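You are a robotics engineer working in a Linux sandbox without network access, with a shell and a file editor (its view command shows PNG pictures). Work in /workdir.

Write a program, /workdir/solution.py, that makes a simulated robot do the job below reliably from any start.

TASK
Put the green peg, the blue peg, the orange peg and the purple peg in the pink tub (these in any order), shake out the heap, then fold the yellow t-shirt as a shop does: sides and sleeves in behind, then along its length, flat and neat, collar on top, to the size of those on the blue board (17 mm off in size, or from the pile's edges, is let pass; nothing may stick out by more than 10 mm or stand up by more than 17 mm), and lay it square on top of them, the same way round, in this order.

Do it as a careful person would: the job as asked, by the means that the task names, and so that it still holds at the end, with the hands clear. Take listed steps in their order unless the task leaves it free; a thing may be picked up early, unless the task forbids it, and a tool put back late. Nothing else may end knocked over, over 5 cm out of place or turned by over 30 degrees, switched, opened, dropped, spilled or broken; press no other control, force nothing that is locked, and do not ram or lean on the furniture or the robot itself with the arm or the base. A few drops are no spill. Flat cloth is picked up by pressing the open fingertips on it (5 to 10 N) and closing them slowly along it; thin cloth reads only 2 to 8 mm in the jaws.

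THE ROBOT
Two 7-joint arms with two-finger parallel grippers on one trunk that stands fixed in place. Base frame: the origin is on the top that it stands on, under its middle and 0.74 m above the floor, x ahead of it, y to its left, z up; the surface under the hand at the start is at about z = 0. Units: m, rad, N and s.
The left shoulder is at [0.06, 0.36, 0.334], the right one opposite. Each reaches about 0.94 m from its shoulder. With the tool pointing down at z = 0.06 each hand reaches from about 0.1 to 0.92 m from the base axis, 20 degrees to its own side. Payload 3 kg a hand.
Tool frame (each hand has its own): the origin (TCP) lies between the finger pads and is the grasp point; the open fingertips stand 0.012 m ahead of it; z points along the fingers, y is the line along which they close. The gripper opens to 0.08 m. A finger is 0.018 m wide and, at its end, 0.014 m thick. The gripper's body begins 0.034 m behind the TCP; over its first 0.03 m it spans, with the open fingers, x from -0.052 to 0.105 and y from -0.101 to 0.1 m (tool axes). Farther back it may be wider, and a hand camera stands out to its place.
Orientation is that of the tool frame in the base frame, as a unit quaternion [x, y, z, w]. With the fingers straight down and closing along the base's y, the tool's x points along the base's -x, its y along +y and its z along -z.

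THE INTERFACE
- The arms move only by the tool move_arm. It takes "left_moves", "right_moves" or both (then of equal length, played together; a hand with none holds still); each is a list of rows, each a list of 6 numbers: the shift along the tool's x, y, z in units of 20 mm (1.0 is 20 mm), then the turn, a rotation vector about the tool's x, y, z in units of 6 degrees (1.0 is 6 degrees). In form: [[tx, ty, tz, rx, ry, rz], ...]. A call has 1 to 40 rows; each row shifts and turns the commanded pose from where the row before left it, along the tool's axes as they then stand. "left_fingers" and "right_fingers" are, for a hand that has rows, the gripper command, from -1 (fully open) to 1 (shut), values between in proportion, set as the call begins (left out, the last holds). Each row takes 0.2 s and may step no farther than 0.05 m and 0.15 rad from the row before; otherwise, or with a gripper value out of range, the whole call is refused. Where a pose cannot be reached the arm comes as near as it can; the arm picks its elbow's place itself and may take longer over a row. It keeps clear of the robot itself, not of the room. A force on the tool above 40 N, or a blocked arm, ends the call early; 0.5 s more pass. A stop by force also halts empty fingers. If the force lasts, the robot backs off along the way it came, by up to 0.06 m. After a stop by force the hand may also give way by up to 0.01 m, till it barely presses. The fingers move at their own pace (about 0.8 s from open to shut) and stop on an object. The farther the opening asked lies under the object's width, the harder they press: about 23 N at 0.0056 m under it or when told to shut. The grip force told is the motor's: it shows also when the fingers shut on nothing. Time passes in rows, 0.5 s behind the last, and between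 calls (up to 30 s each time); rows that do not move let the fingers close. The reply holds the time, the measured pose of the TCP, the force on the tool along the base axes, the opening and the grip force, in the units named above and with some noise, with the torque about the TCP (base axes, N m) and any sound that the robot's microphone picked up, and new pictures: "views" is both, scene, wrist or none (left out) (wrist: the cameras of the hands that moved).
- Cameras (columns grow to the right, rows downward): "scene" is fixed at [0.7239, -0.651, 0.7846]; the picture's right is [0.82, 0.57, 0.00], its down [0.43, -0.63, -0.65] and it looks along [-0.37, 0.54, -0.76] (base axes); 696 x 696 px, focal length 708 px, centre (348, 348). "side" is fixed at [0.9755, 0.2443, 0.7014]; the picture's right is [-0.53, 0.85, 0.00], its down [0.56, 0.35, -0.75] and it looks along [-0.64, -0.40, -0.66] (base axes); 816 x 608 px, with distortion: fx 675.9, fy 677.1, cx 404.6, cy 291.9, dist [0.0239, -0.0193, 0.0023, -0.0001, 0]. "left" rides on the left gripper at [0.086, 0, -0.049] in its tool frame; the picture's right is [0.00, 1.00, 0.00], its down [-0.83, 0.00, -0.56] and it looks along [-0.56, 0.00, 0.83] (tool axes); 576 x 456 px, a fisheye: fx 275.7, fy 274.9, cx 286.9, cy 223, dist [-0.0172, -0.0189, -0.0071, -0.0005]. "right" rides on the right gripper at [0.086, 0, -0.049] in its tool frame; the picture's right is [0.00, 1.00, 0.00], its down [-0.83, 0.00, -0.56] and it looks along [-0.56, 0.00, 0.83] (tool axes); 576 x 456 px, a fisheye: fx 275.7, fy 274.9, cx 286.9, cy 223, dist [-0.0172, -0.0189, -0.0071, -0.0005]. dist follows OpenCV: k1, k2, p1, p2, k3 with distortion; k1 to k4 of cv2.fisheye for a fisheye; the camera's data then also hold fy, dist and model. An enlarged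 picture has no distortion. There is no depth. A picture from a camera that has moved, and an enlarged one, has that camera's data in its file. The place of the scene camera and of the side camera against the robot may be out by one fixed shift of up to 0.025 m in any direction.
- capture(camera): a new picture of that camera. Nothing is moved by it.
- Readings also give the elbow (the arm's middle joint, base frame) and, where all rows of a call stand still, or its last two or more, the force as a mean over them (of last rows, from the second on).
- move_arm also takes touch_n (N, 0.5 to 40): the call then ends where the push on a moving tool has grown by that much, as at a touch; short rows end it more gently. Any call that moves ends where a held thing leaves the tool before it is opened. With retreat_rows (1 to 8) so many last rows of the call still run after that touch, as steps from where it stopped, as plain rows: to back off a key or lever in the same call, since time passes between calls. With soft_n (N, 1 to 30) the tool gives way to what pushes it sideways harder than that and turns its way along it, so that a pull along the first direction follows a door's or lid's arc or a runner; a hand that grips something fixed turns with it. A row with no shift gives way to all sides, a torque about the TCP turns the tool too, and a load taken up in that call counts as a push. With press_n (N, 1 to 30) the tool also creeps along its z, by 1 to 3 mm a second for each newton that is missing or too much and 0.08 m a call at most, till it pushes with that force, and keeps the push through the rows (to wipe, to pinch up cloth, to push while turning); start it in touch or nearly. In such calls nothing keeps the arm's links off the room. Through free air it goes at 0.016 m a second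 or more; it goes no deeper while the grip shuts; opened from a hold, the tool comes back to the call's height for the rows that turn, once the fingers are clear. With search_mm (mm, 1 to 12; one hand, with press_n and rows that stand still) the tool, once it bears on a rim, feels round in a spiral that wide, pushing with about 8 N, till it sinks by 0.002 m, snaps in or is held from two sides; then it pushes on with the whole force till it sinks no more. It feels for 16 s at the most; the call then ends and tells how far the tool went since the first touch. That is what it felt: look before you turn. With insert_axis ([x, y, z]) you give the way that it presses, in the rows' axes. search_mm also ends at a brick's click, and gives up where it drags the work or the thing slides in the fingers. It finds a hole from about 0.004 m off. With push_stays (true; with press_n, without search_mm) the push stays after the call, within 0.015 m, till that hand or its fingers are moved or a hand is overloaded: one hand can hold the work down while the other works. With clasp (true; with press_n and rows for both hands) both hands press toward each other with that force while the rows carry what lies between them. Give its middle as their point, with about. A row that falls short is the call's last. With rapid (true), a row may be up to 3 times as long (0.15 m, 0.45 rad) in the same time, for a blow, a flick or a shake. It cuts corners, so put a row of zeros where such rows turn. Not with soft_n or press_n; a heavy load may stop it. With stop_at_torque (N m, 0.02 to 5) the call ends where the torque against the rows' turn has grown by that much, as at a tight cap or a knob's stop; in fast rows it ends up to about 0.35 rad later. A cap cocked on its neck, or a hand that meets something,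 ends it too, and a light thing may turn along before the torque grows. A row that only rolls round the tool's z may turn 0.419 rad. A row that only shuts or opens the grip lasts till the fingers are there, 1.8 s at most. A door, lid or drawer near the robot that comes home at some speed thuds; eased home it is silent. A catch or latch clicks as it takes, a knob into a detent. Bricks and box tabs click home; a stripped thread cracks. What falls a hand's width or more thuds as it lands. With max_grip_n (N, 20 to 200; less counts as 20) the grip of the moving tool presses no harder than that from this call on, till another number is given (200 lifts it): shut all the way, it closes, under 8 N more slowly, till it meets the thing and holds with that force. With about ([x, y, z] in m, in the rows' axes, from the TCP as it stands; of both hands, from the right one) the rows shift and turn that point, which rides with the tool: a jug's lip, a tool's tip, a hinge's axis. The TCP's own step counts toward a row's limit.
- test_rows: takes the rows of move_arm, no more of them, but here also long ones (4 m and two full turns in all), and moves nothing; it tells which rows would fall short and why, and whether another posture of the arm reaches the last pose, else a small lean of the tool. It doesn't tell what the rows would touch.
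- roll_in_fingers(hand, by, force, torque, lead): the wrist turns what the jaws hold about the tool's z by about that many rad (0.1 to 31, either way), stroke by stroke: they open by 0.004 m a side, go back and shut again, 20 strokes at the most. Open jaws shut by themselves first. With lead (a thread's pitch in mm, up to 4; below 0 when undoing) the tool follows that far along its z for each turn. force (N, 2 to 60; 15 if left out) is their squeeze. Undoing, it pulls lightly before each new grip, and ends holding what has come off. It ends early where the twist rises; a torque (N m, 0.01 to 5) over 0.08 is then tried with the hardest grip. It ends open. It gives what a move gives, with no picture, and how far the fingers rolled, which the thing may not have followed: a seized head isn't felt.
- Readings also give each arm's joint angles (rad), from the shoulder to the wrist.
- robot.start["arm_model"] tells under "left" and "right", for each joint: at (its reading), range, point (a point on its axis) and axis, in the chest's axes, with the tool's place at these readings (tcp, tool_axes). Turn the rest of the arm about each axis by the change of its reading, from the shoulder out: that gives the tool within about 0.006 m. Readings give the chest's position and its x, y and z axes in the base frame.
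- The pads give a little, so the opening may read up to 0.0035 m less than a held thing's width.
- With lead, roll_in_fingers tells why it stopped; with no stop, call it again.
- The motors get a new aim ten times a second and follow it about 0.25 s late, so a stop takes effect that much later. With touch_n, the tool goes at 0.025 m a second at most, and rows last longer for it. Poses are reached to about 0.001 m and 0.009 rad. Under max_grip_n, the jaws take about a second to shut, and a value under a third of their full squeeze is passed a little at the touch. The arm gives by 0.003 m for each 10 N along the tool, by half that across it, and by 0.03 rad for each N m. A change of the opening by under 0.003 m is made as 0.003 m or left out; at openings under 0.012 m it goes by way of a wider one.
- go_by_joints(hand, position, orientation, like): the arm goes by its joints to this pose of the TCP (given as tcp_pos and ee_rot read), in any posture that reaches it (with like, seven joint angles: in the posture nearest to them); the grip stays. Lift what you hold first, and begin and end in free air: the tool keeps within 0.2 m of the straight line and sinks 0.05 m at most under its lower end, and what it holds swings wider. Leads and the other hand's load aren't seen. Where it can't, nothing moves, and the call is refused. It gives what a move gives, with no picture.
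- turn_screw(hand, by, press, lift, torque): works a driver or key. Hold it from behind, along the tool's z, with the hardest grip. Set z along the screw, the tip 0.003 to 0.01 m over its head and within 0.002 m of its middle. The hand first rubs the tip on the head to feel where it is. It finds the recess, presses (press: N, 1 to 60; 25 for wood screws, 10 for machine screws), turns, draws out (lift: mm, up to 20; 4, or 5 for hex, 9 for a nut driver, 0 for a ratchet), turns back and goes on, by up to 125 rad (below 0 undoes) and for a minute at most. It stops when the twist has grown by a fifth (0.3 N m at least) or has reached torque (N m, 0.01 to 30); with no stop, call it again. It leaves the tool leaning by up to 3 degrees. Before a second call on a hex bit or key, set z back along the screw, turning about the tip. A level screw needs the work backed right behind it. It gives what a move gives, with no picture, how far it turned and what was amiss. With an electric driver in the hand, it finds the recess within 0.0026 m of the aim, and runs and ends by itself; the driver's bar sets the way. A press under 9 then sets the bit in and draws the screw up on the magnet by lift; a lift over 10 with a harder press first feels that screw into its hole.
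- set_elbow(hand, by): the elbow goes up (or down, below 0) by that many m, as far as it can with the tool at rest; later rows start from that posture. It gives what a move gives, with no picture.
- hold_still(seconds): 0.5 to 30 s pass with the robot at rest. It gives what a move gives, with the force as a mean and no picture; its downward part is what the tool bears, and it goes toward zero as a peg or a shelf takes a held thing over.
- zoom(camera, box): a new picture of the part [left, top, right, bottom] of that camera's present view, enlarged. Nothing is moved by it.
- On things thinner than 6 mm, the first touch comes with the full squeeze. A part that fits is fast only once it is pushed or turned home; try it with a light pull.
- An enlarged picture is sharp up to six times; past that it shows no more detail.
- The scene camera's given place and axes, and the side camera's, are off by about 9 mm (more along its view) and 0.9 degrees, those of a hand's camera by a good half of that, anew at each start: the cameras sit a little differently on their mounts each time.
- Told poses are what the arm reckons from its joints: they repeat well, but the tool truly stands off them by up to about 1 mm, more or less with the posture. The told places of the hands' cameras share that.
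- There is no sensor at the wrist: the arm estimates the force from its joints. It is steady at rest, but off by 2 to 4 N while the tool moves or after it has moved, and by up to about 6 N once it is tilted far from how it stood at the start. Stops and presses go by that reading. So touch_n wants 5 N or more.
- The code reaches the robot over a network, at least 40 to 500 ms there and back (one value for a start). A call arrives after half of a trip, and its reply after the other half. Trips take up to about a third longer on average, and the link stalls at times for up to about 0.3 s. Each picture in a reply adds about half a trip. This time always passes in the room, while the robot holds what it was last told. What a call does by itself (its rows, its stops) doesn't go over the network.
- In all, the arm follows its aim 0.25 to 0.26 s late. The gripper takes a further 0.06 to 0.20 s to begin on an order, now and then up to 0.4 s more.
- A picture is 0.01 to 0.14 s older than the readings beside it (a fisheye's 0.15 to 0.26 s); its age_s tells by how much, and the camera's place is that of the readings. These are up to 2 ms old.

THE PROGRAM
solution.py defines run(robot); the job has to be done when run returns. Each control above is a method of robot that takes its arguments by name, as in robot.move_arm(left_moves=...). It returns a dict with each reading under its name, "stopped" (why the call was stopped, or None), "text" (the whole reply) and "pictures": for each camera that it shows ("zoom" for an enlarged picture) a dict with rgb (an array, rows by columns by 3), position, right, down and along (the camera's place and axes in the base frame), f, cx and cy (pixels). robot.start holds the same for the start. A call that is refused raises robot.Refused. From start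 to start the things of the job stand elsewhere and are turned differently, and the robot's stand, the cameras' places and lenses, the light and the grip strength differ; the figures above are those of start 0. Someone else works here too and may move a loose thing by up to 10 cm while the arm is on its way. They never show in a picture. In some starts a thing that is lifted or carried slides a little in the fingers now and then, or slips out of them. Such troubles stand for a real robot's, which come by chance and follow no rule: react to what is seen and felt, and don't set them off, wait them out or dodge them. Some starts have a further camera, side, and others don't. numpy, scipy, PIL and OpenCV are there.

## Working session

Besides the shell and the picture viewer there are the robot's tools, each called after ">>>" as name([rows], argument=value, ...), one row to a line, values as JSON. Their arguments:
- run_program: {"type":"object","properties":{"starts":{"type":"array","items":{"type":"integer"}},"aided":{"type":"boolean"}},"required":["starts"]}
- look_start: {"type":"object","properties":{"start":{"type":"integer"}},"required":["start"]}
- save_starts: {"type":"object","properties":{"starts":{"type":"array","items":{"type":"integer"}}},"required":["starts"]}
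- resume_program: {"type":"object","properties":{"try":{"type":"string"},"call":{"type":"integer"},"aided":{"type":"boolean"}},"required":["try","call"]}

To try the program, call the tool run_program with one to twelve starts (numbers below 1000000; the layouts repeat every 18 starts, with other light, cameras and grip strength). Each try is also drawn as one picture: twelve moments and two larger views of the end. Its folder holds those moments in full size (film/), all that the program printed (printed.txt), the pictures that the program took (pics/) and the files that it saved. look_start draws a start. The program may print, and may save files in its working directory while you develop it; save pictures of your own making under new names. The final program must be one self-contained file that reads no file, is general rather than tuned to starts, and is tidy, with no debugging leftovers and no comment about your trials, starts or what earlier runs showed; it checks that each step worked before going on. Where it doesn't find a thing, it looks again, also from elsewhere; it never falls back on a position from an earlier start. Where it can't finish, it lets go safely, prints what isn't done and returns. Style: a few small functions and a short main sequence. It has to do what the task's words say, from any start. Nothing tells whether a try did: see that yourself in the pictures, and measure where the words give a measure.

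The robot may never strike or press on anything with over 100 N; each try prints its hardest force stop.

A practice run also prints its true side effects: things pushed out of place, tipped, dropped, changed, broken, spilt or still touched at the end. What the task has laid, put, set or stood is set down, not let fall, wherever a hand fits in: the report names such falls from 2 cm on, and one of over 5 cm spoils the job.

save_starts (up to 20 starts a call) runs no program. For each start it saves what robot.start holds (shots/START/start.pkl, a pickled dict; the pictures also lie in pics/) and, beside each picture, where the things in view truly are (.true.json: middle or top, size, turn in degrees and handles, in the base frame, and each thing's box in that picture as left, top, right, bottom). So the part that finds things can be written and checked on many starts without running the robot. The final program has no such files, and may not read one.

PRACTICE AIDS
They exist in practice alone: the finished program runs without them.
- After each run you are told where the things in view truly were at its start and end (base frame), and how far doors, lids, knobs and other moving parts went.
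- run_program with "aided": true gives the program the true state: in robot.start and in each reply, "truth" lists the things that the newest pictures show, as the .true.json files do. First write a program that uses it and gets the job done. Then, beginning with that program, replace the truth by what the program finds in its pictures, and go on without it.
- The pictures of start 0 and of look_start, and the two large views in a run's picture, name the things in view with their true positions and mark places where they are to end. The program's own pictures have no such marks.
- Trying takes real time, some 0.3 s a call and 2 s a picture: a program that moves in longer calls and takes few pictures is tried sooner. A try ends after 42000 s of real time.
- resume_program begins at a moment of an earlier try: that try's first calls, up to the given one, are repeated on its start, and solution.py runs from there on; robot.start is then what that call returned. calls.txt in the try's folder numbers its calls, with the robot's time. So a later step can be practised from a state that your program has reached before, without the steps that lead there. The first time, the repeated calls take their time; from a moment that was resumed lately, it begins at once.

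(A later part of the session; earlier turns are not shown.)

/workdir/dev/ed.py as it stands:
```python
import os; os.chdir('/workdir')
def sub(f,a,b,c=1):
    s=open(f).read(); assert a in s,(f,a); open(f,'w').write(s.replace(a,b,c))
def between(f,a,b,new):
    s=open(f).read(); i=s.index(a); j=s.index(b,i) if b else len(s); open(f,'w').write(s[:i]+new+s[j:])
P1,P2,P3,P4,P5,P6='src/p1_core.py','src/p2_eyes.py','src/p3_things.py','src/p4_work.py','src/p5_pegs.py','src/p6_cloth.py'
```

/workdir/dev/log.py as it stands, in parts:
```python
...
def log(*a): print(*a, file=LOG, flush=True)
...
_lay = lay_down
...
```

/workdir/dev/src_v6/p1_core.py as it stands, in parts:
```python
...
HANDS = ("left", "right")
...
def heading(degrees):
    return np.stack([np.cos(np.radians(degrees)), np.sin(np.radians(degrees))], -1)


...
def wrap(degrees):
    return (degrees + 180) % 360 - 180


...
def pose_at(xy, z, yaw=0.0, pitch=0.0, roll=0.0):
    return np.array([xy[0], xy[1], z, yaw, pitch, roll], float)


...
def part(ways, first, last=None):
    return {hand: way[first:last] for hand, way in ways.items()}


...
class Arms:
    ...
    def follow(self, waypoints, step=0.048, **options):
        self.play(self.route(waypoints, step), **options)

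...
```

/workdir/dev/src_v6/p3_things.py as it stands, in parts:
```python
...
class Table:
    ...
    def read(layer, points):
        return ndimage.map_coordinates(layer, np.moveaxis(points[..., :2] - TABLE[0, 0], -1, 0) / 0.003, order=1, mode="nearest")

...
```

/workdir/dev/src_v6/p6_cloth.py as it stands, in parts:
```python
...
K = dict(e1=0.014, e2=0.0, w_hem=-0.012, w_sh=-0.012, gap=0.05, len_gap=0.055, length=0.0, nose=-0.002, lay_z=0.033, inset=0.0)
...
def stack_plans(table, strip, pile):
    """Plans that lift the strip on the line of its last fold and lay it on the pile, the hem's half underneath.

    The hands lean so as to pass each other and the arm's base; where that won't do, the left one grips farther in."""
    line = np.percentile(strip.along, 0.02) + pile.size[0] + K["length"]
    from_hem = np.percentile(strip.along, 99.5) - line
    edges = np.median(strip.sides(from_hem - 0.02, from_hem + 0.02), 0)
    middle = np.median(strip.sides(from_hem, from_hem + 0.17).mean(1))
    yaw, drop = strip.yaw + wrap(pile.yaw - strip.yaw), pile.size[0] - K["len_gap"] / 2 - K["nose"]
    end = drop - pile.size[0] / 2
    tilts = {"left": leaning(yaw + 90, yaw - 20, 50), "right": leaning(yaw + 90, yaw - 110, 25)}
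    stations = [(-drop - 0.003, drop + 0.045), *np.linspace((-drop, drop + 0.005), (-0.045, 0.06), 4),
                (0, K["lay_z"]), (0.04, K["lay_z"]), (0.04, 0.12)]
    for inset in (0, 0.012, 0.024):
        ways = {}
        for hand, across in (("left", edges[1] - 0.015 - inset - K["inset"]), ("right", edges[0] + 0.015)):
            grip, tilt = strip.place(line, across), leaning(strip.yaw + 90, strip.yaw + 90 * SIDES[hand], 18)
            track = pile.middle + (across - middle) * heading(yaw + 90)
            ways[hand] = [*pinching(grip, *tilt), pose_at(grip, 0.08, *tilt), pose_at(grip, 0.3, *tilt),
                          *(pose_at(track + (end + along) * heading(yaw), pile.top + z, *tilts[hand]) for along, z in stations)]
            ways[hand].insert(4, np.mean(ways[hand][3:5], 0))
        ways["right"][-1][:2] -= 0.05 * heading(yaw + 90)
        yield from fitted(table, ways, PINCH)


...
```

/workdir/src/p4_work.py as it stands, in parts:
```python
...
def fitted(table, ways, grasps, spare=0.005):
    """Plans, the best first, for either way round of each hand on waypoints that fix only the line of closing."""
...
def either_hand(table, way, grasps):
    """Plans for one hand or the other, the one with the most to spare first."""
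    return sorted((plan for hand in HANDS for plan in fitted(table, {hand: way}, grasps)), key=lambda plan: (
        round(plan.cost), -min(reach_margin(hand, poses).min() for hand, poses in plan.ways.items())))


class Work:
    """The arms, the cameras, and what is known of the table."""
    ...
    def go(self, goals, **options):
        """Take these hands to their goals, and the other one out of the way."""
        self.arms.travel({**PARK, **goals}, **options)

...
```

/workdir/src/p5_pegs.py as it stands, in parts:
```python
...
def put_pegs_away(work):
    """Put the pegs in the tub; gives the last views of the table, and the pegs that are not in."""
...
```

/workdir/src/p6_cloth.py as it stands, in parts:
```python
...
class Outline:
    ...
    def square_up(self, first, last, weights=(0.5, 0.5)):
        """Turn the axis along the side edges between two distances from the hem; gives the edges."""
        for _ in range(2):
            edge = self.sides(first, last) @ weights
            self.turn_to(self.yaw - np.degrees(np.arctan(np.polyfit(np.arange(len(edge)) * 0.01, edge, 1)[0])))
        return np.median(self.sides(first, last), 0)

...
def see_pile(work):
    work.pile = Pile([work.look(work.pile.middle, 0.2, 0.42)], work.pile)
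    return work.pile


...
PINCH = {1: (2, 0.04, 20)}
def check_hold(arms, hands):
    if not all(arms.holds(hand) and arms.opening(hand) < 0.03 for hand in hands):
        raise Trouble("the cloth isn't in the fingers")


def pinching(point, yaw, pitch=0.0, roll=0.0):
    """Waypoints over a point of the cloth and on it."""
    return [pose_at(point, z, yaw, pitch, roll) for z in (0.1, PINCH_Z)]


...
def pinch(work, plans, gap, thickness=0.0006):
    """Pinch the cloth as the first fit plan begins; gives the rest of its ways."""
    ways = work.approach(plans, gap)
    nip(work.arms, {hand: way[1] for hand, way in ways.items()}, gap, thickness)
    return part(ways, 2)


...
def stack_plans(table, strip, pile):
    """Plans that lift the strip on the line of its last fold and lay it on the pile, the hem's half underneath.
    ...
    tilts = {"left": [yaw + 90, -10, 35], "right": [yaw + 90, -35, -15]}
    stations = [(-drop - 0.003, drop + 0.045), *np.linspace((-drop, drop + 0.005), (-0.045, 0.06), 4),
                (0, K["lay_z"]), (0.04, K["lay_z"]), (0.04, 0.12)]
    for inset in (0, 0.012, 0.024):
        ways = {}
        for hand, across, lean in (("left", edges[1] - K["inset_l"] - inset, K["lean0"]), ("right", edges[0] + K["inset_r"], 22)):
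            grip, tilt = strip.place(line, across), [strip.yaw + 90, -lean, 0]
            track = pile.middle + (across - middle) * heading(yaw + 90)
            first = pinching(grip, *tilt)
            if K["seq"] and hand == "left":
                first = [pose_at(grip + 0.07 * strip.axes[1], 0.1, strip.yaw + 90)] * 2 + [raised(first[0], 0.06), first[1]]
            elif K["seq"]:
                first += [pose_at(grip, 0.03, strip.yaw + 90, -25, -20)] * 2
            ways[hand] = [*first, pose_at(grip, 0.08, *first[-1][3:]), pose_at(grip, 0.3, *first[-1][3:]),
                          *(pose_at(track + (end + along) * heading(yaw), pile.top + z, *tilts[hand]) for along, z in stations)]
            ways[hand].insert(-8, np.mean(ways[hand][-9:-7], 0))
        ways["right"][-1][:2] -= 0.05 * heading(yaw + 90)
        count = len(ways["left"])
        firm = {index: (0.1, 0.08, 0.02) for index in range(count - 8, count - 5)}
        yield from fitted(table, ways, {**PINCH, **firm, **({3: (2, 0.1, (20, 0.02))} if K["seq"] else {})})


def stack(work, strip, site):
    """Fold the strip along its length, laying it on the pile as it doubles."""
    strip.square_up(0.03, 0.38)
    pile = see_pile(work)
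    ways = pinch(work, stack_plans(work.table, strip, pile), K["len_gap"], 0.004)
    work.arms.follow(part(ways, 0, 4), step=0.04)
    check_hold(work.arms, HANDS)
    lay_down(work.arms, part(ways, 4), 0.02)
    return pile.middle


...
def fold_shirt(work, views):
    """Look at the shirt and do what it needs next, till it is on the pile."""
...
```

```bash
cd /workdir; cat src/p2_eyes.py src/p3_things.py src/p5_pegs.py
```

```text
# ---------------------------------------------------------------- seeing

CELL = 0.002
# Each colour as a range of directions (degrees) and of distances from the table's own colour, in log chroma.
COLOURS = {"table": (0, 360, 0, 0.17), "yellow": (80, 135, 0.2, 9), "green": (140, 195, 0.25, 9),
           "orange": (15, 78, 0.19, 9), "blue": (195, 255, 0.6, 9), "purple": (258, 310, 0.3, 9),
           "pink": (262, 325, 0.24, 0.8), "board": (200, 240, 0.56, 0.9), "white": (205, 250, 0.3, 0.55)}


class View:
    """One picture from a hand's camera."""

    def __init__(self, eyes, hand, picture, tool):
        self.eyes, self.hand, self.picture, self.tool = eyes, hand, picture, tool
        light = np.log(cv2.GaussianBlur(picture["rgb"].astype("f4"), (0, 0), 0.7) + 8)
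        self.grey, chroma = light.mean(2), -np.diff(light, axis=2)
        if hand not in eyes.table_colour:
            wood = chroma[(chroma.min(2) > 0.12) & (np.ptp(chroma, axis=2) < 0.3)]
            eyes.table_colour[hand] = np.median(wood, 0)
        self.chroma, self.sampled = (chroma - eyes.table_colour[hand]).astype("f4"), None

    def mount(self, error=None):
        """The camera's place and axes, put right by the error of its mount."""
        error = self.eyes.error[self.hand] if error is None else error
        axes = np.array([self.picture[name] for name in ("right", "down", "along")])
        return (self.picture["position"] + self.tool.apply(error[:3]),
                Rotation.from_rotvec(self.tool.apply(error[3:])).apply(axes))

    def pixels(self, points):
        """Where points show in the picture; far outside it where the fingers hide them."""
        position, axes = self.mount()
        x, y, z = np.moveaxis((points - position) @ axes.T, -1, 0)
        scale, picture = 1 / np.maximum(z, 1e-3), self.picture
        if "dist" in picture:
            angle = np.arctan2(np.hypot(x, y), z)
            scale = angle * np.polyval([*picture["dist"][::-1], 1], angle ** 2) / (np.hypot(x, y) + 1e-9)
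        pixels = np.stack([picture["cx"] + picture["f"] * scale * x,
                           picture["cy"] + picture.get("fy", picture["f"]) * scale * y], -1)
        return np.where(((y < 0.27 * z) & (z > 0.55 * np.hypot(x, y)))[..., None], pixels, -99).astype("f4")

    def sample(self, layer, grid, z):
        """A layer of the picture as it falls on a grid of places at one height; NaN where unseen."""
        pixels = self.pixels(np.dstack([grid, np.full(grid.shape[:2], z)]))
        return cv2.remap(layer, pixels, None, cv2.INTER_LINEAR, borderValue=(np.nan,) * 4)

    def shows(self, grid, z, *colours):
        """1 where one of the colours shows on the grid, 0 where none does, NaN where unseen."""
        key = grid.shape, *grid[0, :2].ravel(), z, *self.eyes.error[self.hand]
        if not self.sampled or self.sampled[0] != key:
            chroma = self.sample(self.chroma, grid, z)
            self.sampled = key, bearing(chroma) % 360, norm(chroma)
        _, hue, strength = self.sampled
        found = [(hue >= a) & (hue <= b) & (strength >= low) & (strength < high)
                 for a, b, low, high in map(COLOURS.get, colours)]
        return np.where(np.isnan(strength), np.nan, np.any(found, 0))


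def grid_about(middle, half, yaw=0.0, cell=CELL):
    """Places on the table round a point; rows run along yaw, columns to its left."""
    along, across = (np.arange(-round(h / cell), round(h / cell) + 1) * cell for h in np.broadcast_to(half, 2))
    return np.asarray(middle) + along[:, None, None] * heading(yaw) + across[None, :, None] * heading(yaw + 90)


TABLE = grid_about([0.5, 0], [0.62, 1.0], cell=0.003)


def disc(radius):
    return cv2.getStructuringElement(cv2.MORPH_ELLIPSE, (2 * radius + 1,) * 2)


def opened(mask, radius):
    return cv2.morphologyEx(mask.astype("u1"), cv2.MORPH_OPEN, disc(radius)) > 0


def closed(mask, radius):
    return cv2.morphologyEx(mask.astype("u1"), cv2.MORPH_CLOSE, disc(radius)) > 0


def blobs(mask, least=1):
    """The connected parts of a mask with at least so many cells, the largest first."""
    count, labels, stats, _ = cv2.connectedComponentsWithStats(mask.astype("u1"))
    return [labels == i for i in sorted(range(1, count), key=lambda i: -stats[i, 4]) if stats[i, 4] >= least]


def box_round(points):
    """The smallest rectangle round points: middle, (length, width), and the bearing of its length."""
    middle, size, yaw = cv2.minAreaRect(points.astype("f4"))
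    return np.array(middle), np.array(sorted(size)[::-1]), yaw if size[0] >= size[1] else yaw + 90


class Eyes:
    """The two hand cameras."""

    def __init__(self):
        self.error = {hand: np.zeros(6) for hand in HANDS}
        self.table_colour = {}

    def view(self, state, hand, name=None):
        return View(self, hand, state["pictures"][name or hand], Rotation.from_quat(state[hand + "_ee_rot"]))

    def calibrate(self, sightings):
        """Find the mounts' errors from (view, name, place) sightings of pegs that lie still."""
        rays = []
        for view, name, place in sightings:
            position, axes = view.mount()
            rays.append(axes @ (np.r_[place, PEG_Z] - position))
        names = np.array([name for _, name, _ in sightings])

        def misses(values):
            errors, places = dict(zip(HANDS, values.reshape(2, 6) * MOUNT_PLAY)), []
            for (view, _, _), ray in zip(sightings, rays):
                position, axes = view.mount(errors[view.hand])
                way = ray @ axes
                places.append(position[:2] + way[:2] * (PEG_Z - position[2]) / way[2])
            places, weights = np.array(places), 1 / (0.0005 + 0.003 * norm(np.array(rays)))
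            for name in set(names):
                places[names == name] -= np.average(places[names == name], 0, weights[names == name] ** 2)
            return np.r_[(places * weights[:, None]).ravel(), values]

        self.error = dict(zip(HANDS, least_squares(misses, np.zeros(12), loss="soft_l1").x.reshape(2, 6) * MOUNT_PLAY))


PEG_Z = 0.013
MOUNT_PLAY = np.array([0.004] * 3 + [0.007] * 3)


def pegs_in(view, colour, grid):
    """Middle and bearing of all that looks like a peg of that colour on the bare table."""
    seen, table, found = view.shows(grid, PEG_Z, colour), view.shows(grid, PEG_Z, "table") == 1, []
    glare = view.shows(grid, PEG_Z, "yellow" if colour == "orange" else colour)
    cell = norm(grid[1, 0] - grid[0, 0])
    for blob in blobs(closed(seen + glare > 0, 1), 0.0005 / cell ** 2):
        middle, (length, width), _ = box_round(grid[blob])
        rim = (cv2.dilate(blob.astype("u1"), disc(round(0.012 / cell))) > 0) & ~blob
        shaped = 0.052 < length < 0.095 and 0.011 < width < 0.048
        if shaped and seen[blob].mean() > 0.15 and table[rim].mean() > 0.35 and not np.isnan(seen[rim]).any():
            found.append((grid[blob].mean(0), bearing(np.linalg.eigh(np.cov(grid[blob].T))[1][:, 1])))
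    return found


# ---------------------------------------------------------------- the things on the table

def covered(views, grid, z, *colours):
    """The cells where some view shows one of the colours."""
    return np.any([opened(view.shows(grid, z, *colours) == 1, 1) for view in views], 0)


def agreed(views, grid, heights, *colours):
    """The cells that are seen, and where no view shows anything but these colours at any of the heights."""
    seen = np.array([view.shows(grid, z, *colours) for view in views for z in heights])
    return (seen == 1).any(0) & (seen != 0).all(0)


def inside(grid, middle, size, yaw):
    return (abs((grid - middle) @ heading(np.array([yaw, yaw + 90])).T) < np.asarray(size) / 2).all(-1)


def hull(mask):
    return cv2.fillConvexPoly(np.zeros(mask.shape, "u1"), cv2.convexHull(cv2.findNonZero(mask.astype("u1"))), 1) > 0


class Table:
    """Where cloth may lie, and how high things stand."""

    def __init__(self, views, pile=None):
        seen = np.array([view.shows(TABLE, 0, "table", "yellow") for view in views])
        top = inside(TABLE, *box_round(TABLE[blobs(opened((seen == 1).sum(0) > 0.4 * (seen >= 0).sum(0), 4))[0]]))
        bare = closed(covered(views, TABLE, 0, "table", "yellow") & top, 5)
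        tall = opened(~bare & ~covered(views, TABLE, 0.045, "table", "yellow") & top, 6)
        self.room = (ndimage.distance_transform_edt(bare) - ndimage.distance_transform_edt(~bare)) * 0.003
        self.height = np.zeros(bare.shape)
        if pile:
            tall &= ~inside(TABLE, pile.middle, pile.size + 0.07, pile.yaw)
            self.add(inside(TABLE, pile.middle, pile.size + 0.03, pile.yaw), 0.008)
            self.add(inside(TABLE, pile.middle, pile.size, pile.yaw), pile.top)
        self.add(cv2.dilate(tall.astype("u1"), disc(2)) > 0, 0.062)

    def add(self, mask, top):
        """Enter a thing of some height, with a steep slope round it."""
        if mask.any():
            self.height = np.maximum(self.height, top - 0.009 * ndimage.distance_transform_edt(~mask))

    @staticmethod
    def read(layer, points):
        return ndimage.map_coordinates(layer, np.moveaxis(points[..., :2] - TABLE[0, 0], -1, 0) / 0.003, order=1, mode="nearest")

    def headroom(self, poses):
        """How far a gripper stays over what is under it."""
        points = on_tool(poses, UNDERSIDE)
        return (points[..., 2] - self.read(self.height, points)).min(1)


def find_tub(views, grid=TABLE):
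    """The tub's middle and the bearing of a side."""
    for blob in blobs(opened(closed(covered(views, grid, 0.03, "pink"), 2), 4), 500)[:1]:
        near = grid_about(grid[blob].mean(0), 0.13)
        layers = [view.shows(near, z, "pink") for view in views for z in (0.012, 0.052)]
        outlines = [blobs(opened(closed(layer == 1, 2), 3), 1500)[:1]
                    for layer in layers if not np.isnan(layer[norm(near - near[65, 65]) < 0.08]).any()]
        outlines = [hull(found[0]) for found in outlines if found]
        if outlines:
            body = np.mean(outlines, 0) > 0.8
            if body.any():
                middle, size, yaw = box_round(near[body])
                if 0.085 < size[1] and size[0] < 0.135:
                    return middle, yaw
    return None


class Pile:
    """The folded shirts: middle, size (length, width), top, and the bearing from collar to fold."""

    top = 0.052

    def __init__(self, views, before=None):
        boards = [box_round(TABLE[blob]) for blob in blobs(closed(covered(views, TABLE, 0.008, "board"), 5), 300)]
        boards = [board for board in boards if 0.22 < board[1][0] < 0.32 and 0.18 < board[1][1] < 0.27]
        if not boards and not before:
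            raise Trouble("the blue board isn't in sight")
        middle, size, yaw = boards[0] if boards else (before.middle, before.size + 0.025, before.yaw)
        grid = grid_about(middle, size / 2 + 0.01, yaw)
        views = [view for view in views if not np.isnan(view.shows(grid, 0.04, "table")).any()]
        if not views:
            raise Trouble("the pile isn't in full view")
        view = min(views, key=lambda view: norm(view.mount()[0][:2] - middle))
        shirts = blobs(opened(view.shows(grid, 0.04, "table", "board") == 0, 5))[0]
        spread = grid[shirts] @ heading(np.array([yaw, yaw + 90])).T
        low, high = np.percentile(spread, [0.3, 99.7], 0)
        self.middle, self.size = (low + high) / 2 @ heading(np.array([yaw, yaw + 90])), high - low
        face = view.sample(view.grey, grid_about(self.middle, self.size / 2 * [0.8, 0.6], yaw), 0.048)
        seams = np.nan_to_num(cv2.GaussianBlur(face, (0, 0), 1) - cv2.GaussianBlur(face, (0, 0), 4)) ** 2
        first, last = seams[:len(seams) // 3].mean(), seams[-len(seams) // 3:].mean()
        self.yaw = wrap(near(yaw, before.yaw) if before else yaw if first > last else yaw + 180)
        # The outline leaves out the collar's points and the rounding of the sides.
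        self.middle, self.size = self.middle - 0.0055 * heading(self.yaw), self.size + [0.012, 0.008]


# ---------------------------------------------------------------- the pegs

PEGS = ("green", "blue", "orange", "purple")


def sightings_of(views, colour):
    """The sightings (view, middle, bearing) of a peg at the place that most views agree on."""
    found = [(view, *peg) for view in views for peg in pegs_in(view, colour, TABLE)]
    groups = [[other for other in found if norm(other[1] - one[1]) < 0.03] for one in reversed(found)]
    return max(groups, key=len, default=[])


def loose_pegs(views):
    """Middle and bearing of each peg on the table, from the nearest view."""
    seen = {colour: sightings_of(views, colour) for colour in PEGS}
    return {colour: min(found, key=lambda s: norm(s[0].mount()[0][:2] - s[1]))[1:] for colour, found in seen.items() if found}


def peg_way(work, peg, tub, slot):
    """The hand that does it best, and its way: over the peg, at it, up, high over the tub, and just over it."""
    (middle, along), (centre, side) = peg, tub
    across = side + 45 + 90 * (slot // 2)
    place, plans = centre + heading(across) * (0.016, -0.016)[slot % 2], []
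    for yaw in sorted(along + (across - 90 - along) % 180 - np.array([0, 180]), key=lambda yaw: abs(yaw - along)):
        way = [pose_at(middle, z, along) for z in (0.09, 0.018, 0.11)] + [pose_at(place, z, yaw) for z in (0.26, 0.078)]
        plans += either_hand(work.table, way, {0: (2, 0.04, 0.05), 1: (2, 0.04, 0.1), 4: (2, 0.04, 0.2)})
        if plans[0].cost < 0.5:
            break
    (hand, way), = min(plans, key=lambda plan: round(plan.cost)).ways.items()
    way[1, 2] += 0.025 * abs(np.sin(np.radians(way[1, 5])))
    return hand, way


def close_look(view, colour, peg):
    """Where a peg lies in a view from close by; glare may leave only its shape to go by."""
    found = pegs_in(view, colour, grid_about(peg[0], 0.17))
    if not found and not np.nanmean(view.shows(grid_about(peg[0], [0.028, 0.006], peg[1]), PEG_Z, "table")) < 0.5:
        raise Trouble(f"the {colour} peg has gone from its place")
    return found[0] if found else peg


def take_peg(work, colour, peg, tub, slot):
    """Look at a peg from close by and pick it up; gives the hand and its way."""
    arms = work.arms
    for _ in range(3):
        hand, way = peg_way(work, peg, tub, slot)
        work.go({hand: way[0]}, opening=0.04, views="wrist")
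        seen = close_look(work.eyes.view(arms.state, hand), colour, peg)
        shift, turn, peg = seen[0] - peg[0], near(seen[1], peg[1]) - peg[1], seen
        if norm(shift) < 0.012 and abs(turn) < 15:
            break
    else:
        raise Trouble(f"the {colour} peg doesn't lie still")
    way[:3] += [*shift, 0, turn, 0, 0]
    arms.follow({hand: [way[0], raised(way[1], 0.04)]})
    arms.follow({hand: [way[1]]}, touch_n=10)
    if arms.pose(hand)[2] > way[1, 2] + 0.006:
        raise Trouble(f"something is in the way of the {colour} peg")
    arms.shut([hand])
    if not 0.012 < arms.opening(hand) < 0.024:
        raise Trouble(f"the {colour} peg isn't in the fingers")
    return hand, way


def tub_under(work, hand, way, tub):
    """Follow a way to over the tub and look at it, from higher up if it isn't there."""
    for lead in (way, [raised(way[-1], 0.45)]):
        work.arms.follow({hand: [*lead, lead[-1]]}, views="wrist")
        seen = find_tub([work.eyes.view(work.arms.state, hand)], grid_about(tub[0], 0.25))
        if seen:
            return seen[0], tub[1] + wrap(4 * (seen[1] - tub[1])) / 4
    raise Trouble("the tub has gone from its place")


def put_peg(work, colour, peg, tub, slot):
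    """Move one peg into the tub; gives where the tub was seen."""
    arms = work.arms
    hand, way = take_peg(work, colour, peg, tub, slot)
    seen = tub_under(work, hand, way[2:4], tub)
    over = way[4] + [*(seen[0] - tub[0]), 0, seen[1] - tub[1], 0, 0]
    work.table.add(inside(TABLE, seen[0], 0.12, seen[1]), 0.057)
    arms.follow({hand: [raised(over, 0.12), over]})
    if arms.opening(hand) < 0.012:
        raise Trouble(f"the {colour} peg has slipped out")
    arms.play(interpolate({hand: [arms.pose(hand), raised(over, (0.03, 0.042)[slot // 2])]}), touch_n=8)
    if arms.pose(hand)[2] > 0.06:
        raise Trouble("the tub has gone from its place")
    arms.play(interpolate({hand: [arms.pose(hand)] * 5 + [raised(over, 0.12)]}), opening=arms.opening(hand) + 0.008)
    return seen


def put_pegs_away(work):
    """Put the pegs in the tub; gives the last views of the table, and the pegs that are not in."""
    views = work.survey(SURVEY)
    work.eyes.calibrate([(view, colour, middle) for colour in PEGS for view, middle, _ in sightings_of(views, colour)])
    placed, loose, order = set(), loose_pegs(views), list(PEGS)
    for _ in range(7):
        work.arms.table, tub = Table(views), find_tub(views)
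        for colour in [colour for colour in order if colour in loose and tub]:
            try:
                tub = put_peg(work, colour, loose[colour], tub, len(placed))
                placed.add(colour)
            except Trouble as trouble:
                print(f"Looking again: {trouble}.")
                order.sort(key=colour.__eq__)
                work.let_go()
                break
        views = work.survey(SURVEY[2::-1] if len(placed) == len(PEGS) else SURVEY[::-1])
        loose = loose_pegs(views)
        placed -= set(loose)
        if not loose and tub:
            break
    return views, [colour for colour in PEGS if colour not in placed]
```

```bash
cd /workdir; cat dev/log.py dev/x5.py dev/mk.sh dev/t_stack.py dev/dry.py
```

```text
# ---- dev: logging
import os, sys, time, pickle, traceback
START = int(os.getcwd().split('start')[-1]) if 'start' in os.getcwd() else 0
LOG = open('log.txt', 'w'); T0 = time.time(); DEV = dict(n=0, shots=True)
def log(*a): print(*a, file=LOG, flush=True)
def stack_names(): return '/'.join([f.name for f in traceback.extract_stack() if f.filename == __file__ or 'solution' in f.filename][2:-2][-4:])
def shirt_truth(r):
    for t in r.get('truth') or []:
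        if t['name'] == 'yellow t-shirt': return {k: v for k, v in t.items() if k not in ('name', 'box')}
class Spy:
    def __init__(s, robot): s.r, s.start, s.Refused = robot, robot.start, robot.Refused
    def __getattr__(s, name):
        def call(**k):
            DEV['n'] += 1; where = stack_names()
            if time.time() - T0 > DEV.get('limit', 4800) or DEV['n'] > 320: raise TimeoutError('watchdog')
            if DEV['shots'] and name == 'move_arm' and k.get('views') == 'none' and ('max_grip_n' in k and ('stack' in where or 'fold_' in where.replace('fold_shirt', '')) or DEV.pop('snap', 0)): k['views'] = 'both'
            try: r = getattr(s.r, name)(**k)
            except s.Refused as e: log(DEV['n'], name, where, 'REFUSED', e); raise
            line = f"{DEV['n']} {name} {where} t={r.get('time')} real={time.time() - T0:.0f} {r.get('stopped') or ''}"
            for h in HANDS:
                if h + '_moves' in k and name == 'move_arm':
                    e = (Rotation.from_quat(r[h + '_ee_rot']) * DOWN.inv()).as_euler('ZYX', degrees=True).round().astype(int).tolist()
                    line += f" | {h[0]}{len(k.get(h + '_moves', []))} {r[h + '_tcp_pos']} {e} F{r[h + '_force']} g{r[h + '_finger_gap']} {r[h + '_grip_force']} el{np.round(r[h + '_elbow'], 2).tolist()}"
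            log(line)
            extra = [l for l in r.get('text', '').split('\n') if l and l.split(':')[0].split('_')[-1] not in ('time', 'pos', 'rot', 'force', 'torque', 'gap', 'joint angles', 'elbow', 'chest position', 'chest axes', 'mean force') and 'joints allow' not in l]
            if extra: log('      ', extra)
            for t in r.get('truth') or []:
                if t['name'].startswith('folded') and t['centre'][2] > 0.03: DEV['pile'] = (t['centre'], t['yaw'])
                if 'centre' in t and 'yellow t' not in t['name']:
                    was = DEV.setdefault('at', {}).setdefault(t['name'], t['centre'])
                    if norm(np.subtract(was, t['centre'])) > 0.003: log('      MOVED', t['name'], was, t['centre'], t.get('yaw'), t.get('tilt')); DEV['at'][t['name']] = t['centre']
            if r.get('pictures') and shirt_truth(r) and 'peg' not in where and 'survey' not in where:
                DEV['truth'] = shirt_truth(r); log('      SHIRT', DEV['truth'])
            return r
        return call
_look = Work.look
def look_saved(s, middle, *a, **k):
    v = _look(s, middle, *a, **k); t = DEV.get('truth') or {}
    pickle.dump((v.picture, v.hand, v.tool.as_quat(), s.eyes.error, s.eyes.table_colour, middle, t), open(f"look{DEV['n']:03d}.pkl", 'wb'))
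    return v
Work.look = look_saved
_app = Work.approach
def plan_logged(s, plans, opening):
    seen = []; t = time.process_time()
    def gen():
        for p in plans: seen.append(p); yield p
    W = _app(s, gen(), opening); p = [p for p in seen if p.ways is W][0]
    log('   PLAN #%d lack %.3f cost %.0f cpu %.1f' % (len(seen), p.lack, p.cost, time.process_time() - t))
    for h in W: log('      ', h, [[*q[:3].round(3).tolist(), *q[3:].round().astype(int).tolist()] for q in W[h]])
    return W
Work.approach = plan_logged
_next = next_step
def next_step(shirt, site, *a):
    step = _next(shirt, site, *a); log('   NEXT', step.__name__, 'yaw %.1f len %.3f' % (shirt.yaw, np.ptp(shirt.along)), 'middle', shirt.middle.round(3), 'front', shirt.front_up, site); return step
_pile = Pile.__init__
def pile_logged(s, *a):
    _pile(s, *a); log('   PILE', s.middle.round(4), s.size.round(4), round(float(s.yaw), 1), 'TRUE', DEV.get('pile'))
Pile.__init__ = pile_logged
_lay = lay_down
def lay_down(arms, ways, *a, **k):
    if DEV['shots'] and 'stack' in [f.name for f in traceback.extract_stack()]:
        DEV['snap'] = 1; arms.follow(part(ways, 0, 1), step=0.04); ways = part(ways, 1); DEV['snap'] = 1
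    return _lay(arms, ways, *a, **k)
_run = run
def run(robot):
    K.update(VARIANTS.get(START, {})); log(K)
    try: (MAIN or _run)(Spy(robot))
    except Exception as e:
        log(traceback.format_exc()); print('STOP', DEV['n'], repr(e), [f.name for f in traceback.extract_tb(e.__traceback__)][2:])
    print('calls', DEV['n'], 'real %.0f' % (time.time() - T0))
MAIN = None; VARIANTS = {}
VARIANTS = {198: dict(), 219: dict(len_gap=0.045), 202: dict(lay_z=0.028), 207: dict(len_gap=0.065), 209: dict(), 211: dict(len_gap=0.045, lay_z=0.028)}
def MAIN(robot):
    work = Work(robot); views, left_out = put_pegs_away(work); log('LEFT OUT', left_out)
    K['rounds'] = 7
    if fold_shirt(work, views) is None: return
    pile = work.pile
    for turn in (180, 90):
        yaw = pile.yaw + turn; DEV['snap'] = 1
        plans = either_hand(work.table, [pose_at(pile.middle - 0.17 * heading(yaw), 0.13, yaw, -25)] * 2, {})
        plans = [p for p in plans if abs(wrap(next(iter(p.ways.values()))[0][3] - yaw)) < 60 and p.lack < 0.002]
        if plans:
            with suppress(Trouble): work.go({h: w[0] for h, w in plans[0].ways.items()})
    work.go({})
#!/bin/bash
# mk.sh [dev files...] : build solution.py
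cd /workdir; cat src/p[0-9]_*.py > solution.py; for f in "$@"; do cat dev/$f.py >> solution.py; done; python3 -m py_compile solution.py && wc -l solution.py
from t_tw import *
for a in sys.argv[1:]:
    if '=' in a: K[a.split('=')[0]]=eval(a.split('=')[1])
for f in sorted(glob.glob('/workdir/runs/019_start*/survey.pkl')):
    n=int(f.split('start')[1].split('/')[0]); SV[n%18]={t['name']:t for r in pickle.load(open(f,'rb')) for t in r['truth']}
def phys(h,q,yaw):  # lean toward -v, lean forward, yaw off
    s=1 if abs(wrap(q[3]-yaw+90))<90 else -1
    return '%3d,%3d,%3d'%(s*q[4],-s*q[5],wrap(q[3]-yaw+90*s))
only=[int(a) for a in sys.argv[1:] if a.isdigit()]
for n in only or range(18):
    if n==5: continue
    try: pile,tab=pile_of(n)
    except KeyError: print(n,'?'); continue
    s=Outline.__new__(Outline); yaw=45; s.points=grid_about(pile.middle+0.05*heading(yaw)-0.31*heading(yaw+90),[.224,.088],yaw).reshape(-1,2); s.turn_to(yaw)
    t0=time.time(); best=None
    for i,p in enumerate(stack_plans(tab,s,pile)):
        if best is None or p.lack<best[1].lack-0.001: best=(i,p)
        if p.lack<0.002: break
    i,p=best; P=interpolate(part(p.ways,3)); k=3 if K['seq'] else 1
    print('%2d'%n,'%3d'%pile.yaw,'#%d lack %.3f cost %3.0f'%(i,p.lack,p.cost),'apart %.3f'%arms_apart(P).min(),
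      *[h[0]+('+' if abs(wrap(p.ways[h][k,3]-yaw+90))<90 else '-')+' '+phys(h,p.ways[h][k],yaw)+' |'+'|'.join(phys(h,q,pile.yaw) for q in p.ways[h][[-7,-5,-3]]) for h in HANDS],flush=True)
import use,time,traceback
from use import *
class Robot:
    class Refused(Exception): pass
    def __init__(s,start): s.start=s.r=dict(start); s.n=0; s.t=0
    def move_arm(s,**k):
        s.n+=1; r=s.r=dict(s.r); r['text']=''; r['stopped']='touch' if 'touch_n' in k else None; m=3 if k.get('rapid') else 1
        L=[len(k[h+'_moves']) for h in HANDS if h+'_moves' in k]; assert len(set(L))==1 and 1<=L[0]<=40,L
        for h in HANDS:
            p,R=np.array(r[h+'_tcp_pos']),Rotation.from_quat(r[h+'_ee_rot']); bad=None
            for i,row in enumerate(k.get(h+'_moves',[])[:(2 if 'touch_n' in k and len(L)==2 else 40)]):
                t,w=np.array(row[:3])*0.02,np.radians(np.array(row[3:])*6)
                assert norm(t)<=0.05*m and norm(w)<=0.15*m,('step',s.n,h,i,t,w)
                p=p+R.apply(t); R=R*Rotation.from_rotvec(w); q=unwound(h,np.r_[p,(R*DOWN.inv()).as_euler('ZYX',degrees=True)])[None]
                mm=[reach_margin(h,q)[0]+0.008,body_margin(q)[0]+0.005,s.work.table.headroom(q)[0]+0.002]
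                if min(mm)<0 and (bad is None or min(mm)<bad[0]): bad=(round(min(mm),3),['reach','body','head'][int(np.argmin(mm))],i,q[0].round(2).tolist())
            if bad: print('   !!',s.n,[f.name for f in traceback.extract_stack()][-5:-2],h,bad)
            r[h+'_tcp_pos']=p; r[h+'_ee_rot']=R.as_quat(); r[h+'_elbow']=[0,0,1]
            if h+'_fingers' in k: r[h+'_finger_gap']=max(0.004,0.04*(1-k[h+'_fingers'])); r[h+'_grip_force']=30*(k[h+'_fingers']==1)
        s.t+=0.2*L[0]+0.8; return r
    def test_rows(s,**k):
        assert all(len(v)<=40 and norm(np.array(v)[:,:3]).sum()*0.02<4 for v in k.values()); return {'text':''}
    def zoom(s,**k): return {'pictures':{'zoom':s.r['pictures']['left']}}
def poly(P,origin,yaw):
    P=np.array(P); g=grid_about([0,0],0.5,0); m=np.zeros(g.shape[:2],'u1')
    cv2.fillPoly(m,[((P-g[0,0])/CELL)[:,::-1].round().astype('i4')],1); return origin+g[m>0]@heading(np.array([yaw,yaw+90]))
sym=lambda H:H+[(a,-c) for a,c in H[::-1]]
half=[(0,.156),(-.26,.156),(-.27,.2),(-.33,.2),(-.39,.125),(-.446,.055)]; cut=[(0,.092),(-.42,.092),(-.446,.055)]
only=[int(a) for a in sys.argv[1:] if a.isdigit()]; verbose='v' in sys.argv
for a in sys.argv[1:]:
    if '=' in a: K[a.split('=')[0]]=eval(a.split('=')[1])
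plan=Work.approach; look=Work.look; cs=choose_site; PileReal=Pile
for n,S,T in surveys():
    if only and n%18 not in only: continue
    rb=Robot(S[-1]); w=rb.work=Work(rb); V=[w.eyes.view(r,h) for r in S for h in HANDS]; st=dict(k=-1,t=time.time())
    def best_view(middle): g=grid_about(middle,0.15,0,0.01); return min(V,key=lambda v:np.isnan(v.shows(g,0,'table')).mean()*5+norm(v.mount()[0][:2]-middle))
    def lk(s,middle,*a): look(s,middle,*a); return best_view(middle)
    def site(t): st['site']=cs(t); return st['site']
    def see(work,middle,yaw):
        work.look(middle); k=st['k']=st['k']+1; hem,ax,_=st['site']; st['t']=time.time()
        if k==0: st['heap']=Outline(best_view(middle),middle,yaw); return st['heap']
        s=Outline.__new__(Outline); s.front_up=True; W=st['ways']
        if k==1:
            far=st['heap'].tip(st['heap'].long_axis()+180); L=norm(middle-far)+0.015
            s.points=poly([(L,.02),(L,-.02),(0,-.1),(-L,-.03),(-L,.03),(0,.1)],middle,bearing(middle-far))
        elif k==2: s.points=poly(sym([(0,.154),(-.25,.156),(-.27,.2),(-.3,.2)]),hem-0.05*heading(ax)+0.03*heading(ax+90)*K.get('off',1),ax+11)
        elif k==3: s.points=poly(sym(half),hem,ax)
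        else:
            d=W['left'][-2][:2]-W['left'][1][:2]
            if k==4: st['side']=np.sign(d@heading(ax+90)); st['shift']=d-0.04*unit(d)
            s.points=poly((cut+[(a,-c) for a,c in half[::-1]] if k==4 else sym(cut))*np.array([1,st['side']]),hem+st['shift'],ax)
        s.middle=s.points.mean(0); s.turn_to(yaw); return s
    def pl(s,plans,opening):
        seen=[]
        def gen():
            for p in plans: seen.append(p); yield p
        W=st['ways']=plan(s,gen(),opening); p=[p for p in seen if p.ways is W][0]; name=sys._getframe(2).f_code.co_name
        if verbose or p.lack>0.002 or name=='stack': print('  ',name,'#%d lack %.3f cost %.0f t %.1f'%(len(seen),p.lack,p.cost,time.time()-st['t']),{h[0]:[tuple((q[3:].round().astype(int)).tolist()) for q in (W[h] if verbose else W[h][[1,3,7,10]] if name=='stack' else W[h][1:2])] for h in W})
        return W
    Work.look=lk; Work.approach=pl; use.see_shirt=see; use.choose_site=site; use.Pile=lambda views,before=None: before or PileReal(views)
    w.arms.table=Table(V); tub=find_tub(V)
    print(n%18,[(lambda r:(r[0][0],r[1][1,3:].round().tolist(),r[1][4,4:].round().tolist()))(peg_way(w,sightings_of(V,c)[0][1:],tub,i)) for i,c in enumerate(PEGS)] if 'p' in sys.argv else '')
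    if 'p' in sys.argv: continue
    K['rounds']=6; fold_shirt(w,V)
    try: w.go({})
    except Trouble as e: print('   END',e)
    print('   calls',rb.n,'time %.0f'%rb.t)
```

```bash
cd /workdir; PYTHONPATH=dev python3 - <<'E'
from ed import *
s=open(P6).read()
a=s.index('            first = pinching(grip, *tilt)'); b=s.index('        ways["right"][-1][:2] -= 0.05')
s=s[:a]+'''            ways[hand] = [*pinching(grip, *tilt), pose_at(grip, 0.08, *tilt), pose_at(grip, 0.3, *tilt),
                          *(pose_at(track + (end + along) * heading(yaw), pile.top + z, *tilts[hand]) for along, z in stations)]
            ways[hand].insert(4, np.mean(ways[hand][3:5], 0))
'''+s[b:]
a=s.index('        count = len(ways["left"])'); b=s.index('\n\ndef stack(')
s=s[:a]+'''        yield from fitted(table, ways, {**PINCH, **dict.fromkeys((5, 6, 7), (0.1, 0.08, 0.02))})
'''+s[b:]
open(P6,'w').write(s)
E
sed -i 's/DEV.get(.limit., 4800)/DEV.get("limit", 7200)/' dev/log.py; cat dev/use.py | head -30; dev/mk.sh; cd dev; nproc; (for i in 0.025 0.035 0.045; do python3 t_stack.py 0 2 4 9 11 12 13 inset_l=$i > /tmp/ts_$i.txt & done; wait); tail /tmp/ts_*.txt
```

```text
import sys,glob,pickle,numpy as np,cv2
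sys.path.insert(0,'/workdir/dev')
exec(''.join(open(f).read() for f in sorted(glob.glob('/workdir/src/p[0-9]_*.py'))))
from lay import things,rect
def save(n,im): cv2.imwrite(n,np.ascontiguousarray(im[...,::-1]))
def surveys():
    for f in sorted(glob.glob('/workdir/runs/010_start*/survey.pkl')):
        n=int(f.split('start')[1].split('/')[0]); S=pickle.load(open(f,'rb')); T={}
        for r in S:
            for t in r['truth']: T[t['name']]=t
        yield n,S,T
def ortho(view,grid,z): return np.nan_to_num(view.sample(view.picture['rgb'].astype('f4'),grid,z)).astype('u1')
def label(im,t):
    im=np.ascontiguousarray(im); cv2.putText(im,str(t),(3,14),0,.45,(0,0,0),3); cv2.putText(im,str(t),(3,14),0,.45,(255,255,255),1); return im
def tile(ims,cols):
    H=max(i.shape[0] for i in ims); W=max(i.shape[1] for i in ims); ims=[np.pad(i,((0,H-i.shape[0]),(0,W-i.shape[1]),(0,0))) for i in ims]
    ims+= [ims[0]*0]*(-len(ims)%cols); return np.vstack([np.hstack(ims[i:i+cols]) for i in range(0,len(ims),cols)])
1167 solution.py
2
==> /tmp/ts_0.025.txt <==
 0  43 #0 lack 0.000 cost   9 apart 0.022 l+ -17,  0,  0 | 36, 44, -1| 25, 36,  0| 14, 34,  0 r-  21,  0,  0 | 39,-28, -1| 37,-23, -1| 35,-17,  0
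 2  35 #0 lack 0.000 cost   7 apart 0.022 l+ -11,  0,  0 | 32, 53, -9| 25, 40, -4| 13, 36,  0 r-  21,  0,  0 | 39,-32, -2| 38,-25, -1| 34,-17,  0
 4  30 #0 lack 0.000 cost  23 apart 0.017 l+ -14,  0,  0 | 25, 30, -6| 31, 37, -1| 13, 35, -1 r-  21,  0,  0 | 67, 13, -2| 49,-16, -8| 37,-16, -1
 9  47 #0 lack 0.000 cost  13 apart 0.020 l+ -11,  0,  0 | 42, 51, -7| 25, 39, -2| 11, 35,  0 r-  21,  0,  0 | 47,-33, -4| 41,-22, -3| 35,-15,  0
11  70 #0 lack 0.000 cost 111 apart 0.005 l+ -21,  0,  0 | 34, 17,  2| 53, 59,-17| 46, 50,-10 r+  24,  0,  0 | 70,-47,-10| 74,-23,-15| 69,-19,-21
12  41 #0 lack 0.000 cost   8 apart 0.022 l+ -11,  0,  0 | 33, 50, -8| 28, 39, -1| 16, 34,  0 r-  21,  0,  0 | 41,-34, -3| 39,-23, -1| 38,-18,  0
13  70 #0 lack 0.000 cost  38 apart 0.005 l+ -11,  0,  0 | 16, -6, -5| 49, 52,-10| 31, 44, -6 r-  21,  0,  0 | 59,-37, -6| 61,-38,-11| 46,-26, -8

==> /tmp/ts_0.035.txt <==
 0  43 #0 lack 0.000 cost   6 apart 0.019 l+ -16,  0,  0 | 29, 49, -5| 18, 40,  0| 11, 35,  0 r-  21,  0,  0 | 39,-23, -2| 38,-20, -1| 35,-15,  0
 2  35 #0 lack 0.000 cost   8 apart 0.022 l+ -21,  0,  0 | 28, 52, -9| 21, 41, -1| 10, 35,  0 r-  21,  0,  0 | 46,-27, -6| 40,-21, -3| 35,-15,  0
 4  30 #0 lack 0.000 cost  18 apart 0.017 l+ -19,  0,  0 | 17, 16, -7| 27, 40, -1| 15, 38,  0 r-  21,  0,  0 | 70, 12,  4| 55,-11, -2| 43,-14,  0
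 9  47 #0 lack 0.000 cost  10 apart 0.019 l+ -16,  0,  0 | 37, 53, -4| 20, 44,  0| 13, 35,  0 r-  21,  0,  0 | 46,-16, -1| 37,-18, -1| 36,-16,  0
11  70 #4 lack 0.001 cost  78 apart 0.006 l+ -20,  0,  0 | 17,  7, -2| 52, 65,-14| 37, 49, -4 r-  21,  0,  0 | 66,-30, -5| 76,-31,-14| 59,-26, -9
12  41 #0 lack 0.000 cost   8 apart 0.021 l+ -15,  0,  0 | 28, 48, -8| 24, 39, -2| 12, 36,  0 r-  21,  0,  0 | 46,-30, -7| 42,-22, -4| 36,-15,  0
13  70 #0 lack 0.000 cost  40 apart 0.009 l+ -15,  0,  0 | 16, -2, -4| 49, 48, -5| 26, 45, -4 r-  21,  0,  0 | 65,-33, -6| 66,-30, -8| 42,-21, -4

==> /tmp/ts_0.045.txt <==
 0  43 #0 lack 0.000 cost   5 apart 0.021 l+ -20,  0,  0 | 21, 56, -8| 12, 44,  0|  9, 38,  0 r-  21,  0,  0 | 36,-25, -1| 35,-19,  0| 36,-17,  0
 2  35 #0 lack 0.000 cost   9 apart 0.021 l+ -19,  0,  0 | 25, 48, -7| 17, 43,  0|  8, 35,  0 r-  21,  0,  0 | 45,-26, -7| 40,-19, -3| 36,-15,  0
 4  30 #0 lack 0.000 cost  22 apart 0.015 l+ -19,  0,  0 | 14, 16, -4| 22, 43, -2|  9, 36,  0 r-  21,  0,  0 | 69, 13,  1| 46,-17, -7| 36,-15, -1
 9  47 #0 lack 0.000 cost  10 apart 0.021 l+ -19,  0,  0 | 29, 52, -6| 16, 44,  0|  8, 35,  0 r-  21,  0,  0 | 44,-24, -4| 39,-18, -2| 36,-15,  0
11  70 #0 lack 0.000 cost  84 apart 0.004 l+ -19,  0,  0 | 15,  7, -6| 49, 54,-12| 38, 45, -3 r-  22,  0,  0 | 63,-27, -5| 72,-28,-15| 55,-24, -9
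12  41 #0 lack 0.000 cost   8 apart 0.021 l+ -19,  0,  0 | 24, 47, -7| 20, 44, -1|  9, 36,  0 r-  21,  0,  0 | 45,-30, -7| 41,-20, -3| 36,-16,  0
13  70 #0 lack 0.000 cost  46 apart 0.009 l+ -19,  0,  0 | 14,  4, -9| 46, 47, -2| 22, 46, -2 r-  21,  0,  0 | 63,-39, -7| 74,-31, -5| 42,-20, -4
```

```bash
cd /workdir; cat > dev/x7.py <<'E'
VARIANTS = {216: dict(inset_l=0.035), 218: dict(inset_l=0.045), 220: dict(inset_l=0.025), 225: dict(inset_l=0.035, inset_r=0.025),
            229: dict(inset_l=0.04), 228: dict(inset_l=0.055)}
def stack(work, strip, site):
    strip.square_up(0.03, 0.38)
    pile = see_pile(work)
    ways = pinch(work, stack_plans(work.table, strip, pile), K["len_gap"], 0.004)
    for a, b in ((0, 2), (2, 4), (4, 6)):
        DEV['snap'] = 1; work.arms.follow(part(ways, a, b), step=0.04)
    check_hold(work.arms, HANDS)
    DEV['snap'] = 1; _lay(work.arms, part(ways, 6), 0.02)
    return pile.middle
def MAIN(robot):
    work = Work(robot); views, left_out = put_pegs_away(work); log('LEFT OUT', left_out)
    K['rounds'] = 7
    if fold_shirt(work, views) is None: return
    pile = work.pile
    for turn in (180, 90):
        yaw = pile.yaw + turn; DEV['snap'] = 1
        plans = either_hand(work.table, [pose_at(pile.middle - 0.17 * heading(yaw), 0.13, yaw, -25)] * 2, {})
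        plans = [p for p in plans if abs(wrap(next(iter(p.ways.values()))[0][3] - yaw)) < 60 and p.lack < 0.002]
        if plans:
            with suppress(Trouble): work.go({h: w[0] for h, w in plans[0].ways.items()})
    work.go({})
E
cd dev; (timeout 500 python3 dry.py 0 2 4 inset_l=0.035 > o1.txt 2>&1 & timeout 500 python3 dry.py 9 12 13 inset_l=0.045 > o2.txt 2>&1; wait); cat o1.txt o2.txt
```

```text
0 
   stack #1 lack 0.000 cost 6 t 7.7 {'l': [(-40, -13, 0), (-39, 1, -2), (-52, 27, -46), (-47, 15, -37)], 'r': [(140, -22, 0), (140, -35, -2), (132, -37, -24), (133, -36, -18)]}
   calls 48 time 163
2 
   stack #1 lack 0.000 cost 8 t 1.9 {'l': [(-45, -20, 0), (-44, 3, -4), (-61, 30, -47), (-55, 13, -36)], 'r': [(135, -22, 0), (135, -36, -3), (123, -38, -30), (125, -36, -17)]}
   calls 48 time 159
4 
   stack #1 lack 0.000 cost 19 t 1.2 {'l': [(-45, -17, 0), (-42, 7, -7), (-65, 28, -32), (-60, 15, -40)], 'r': [(135, -22, 0), (135, -39, -5), (113, -66, 3), (119, -37, -16)]}
   calls 48 time 161
9 
   stack #1 lack 0.000 cost 11 t 1.0 {'l': [(-40, -17, 0), (-39, -1, -2), (-49, 28, -54), (-42, 13, -37)], 'r': [(140, -22, 0), (140, -37, -1), (136, -38, -21), (137, -36, -17)]}
   calls 48 time 161
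12 
   stack #1 lack 0.000 cost 14 t 10.9 {'l': [(-35, -18, 0), (-24, -3, -21), (-62, 21, -47), (-50, 5, -36)], 'r': [(-35, 39, 0), (-26, 38, 13), (-55, 58, 23), (-48, 42, 15)]}
   calls 48 time 155
```

```bash
cd /workdir; dev/mk.sh log x7
```

```text
1263 solution.py
```

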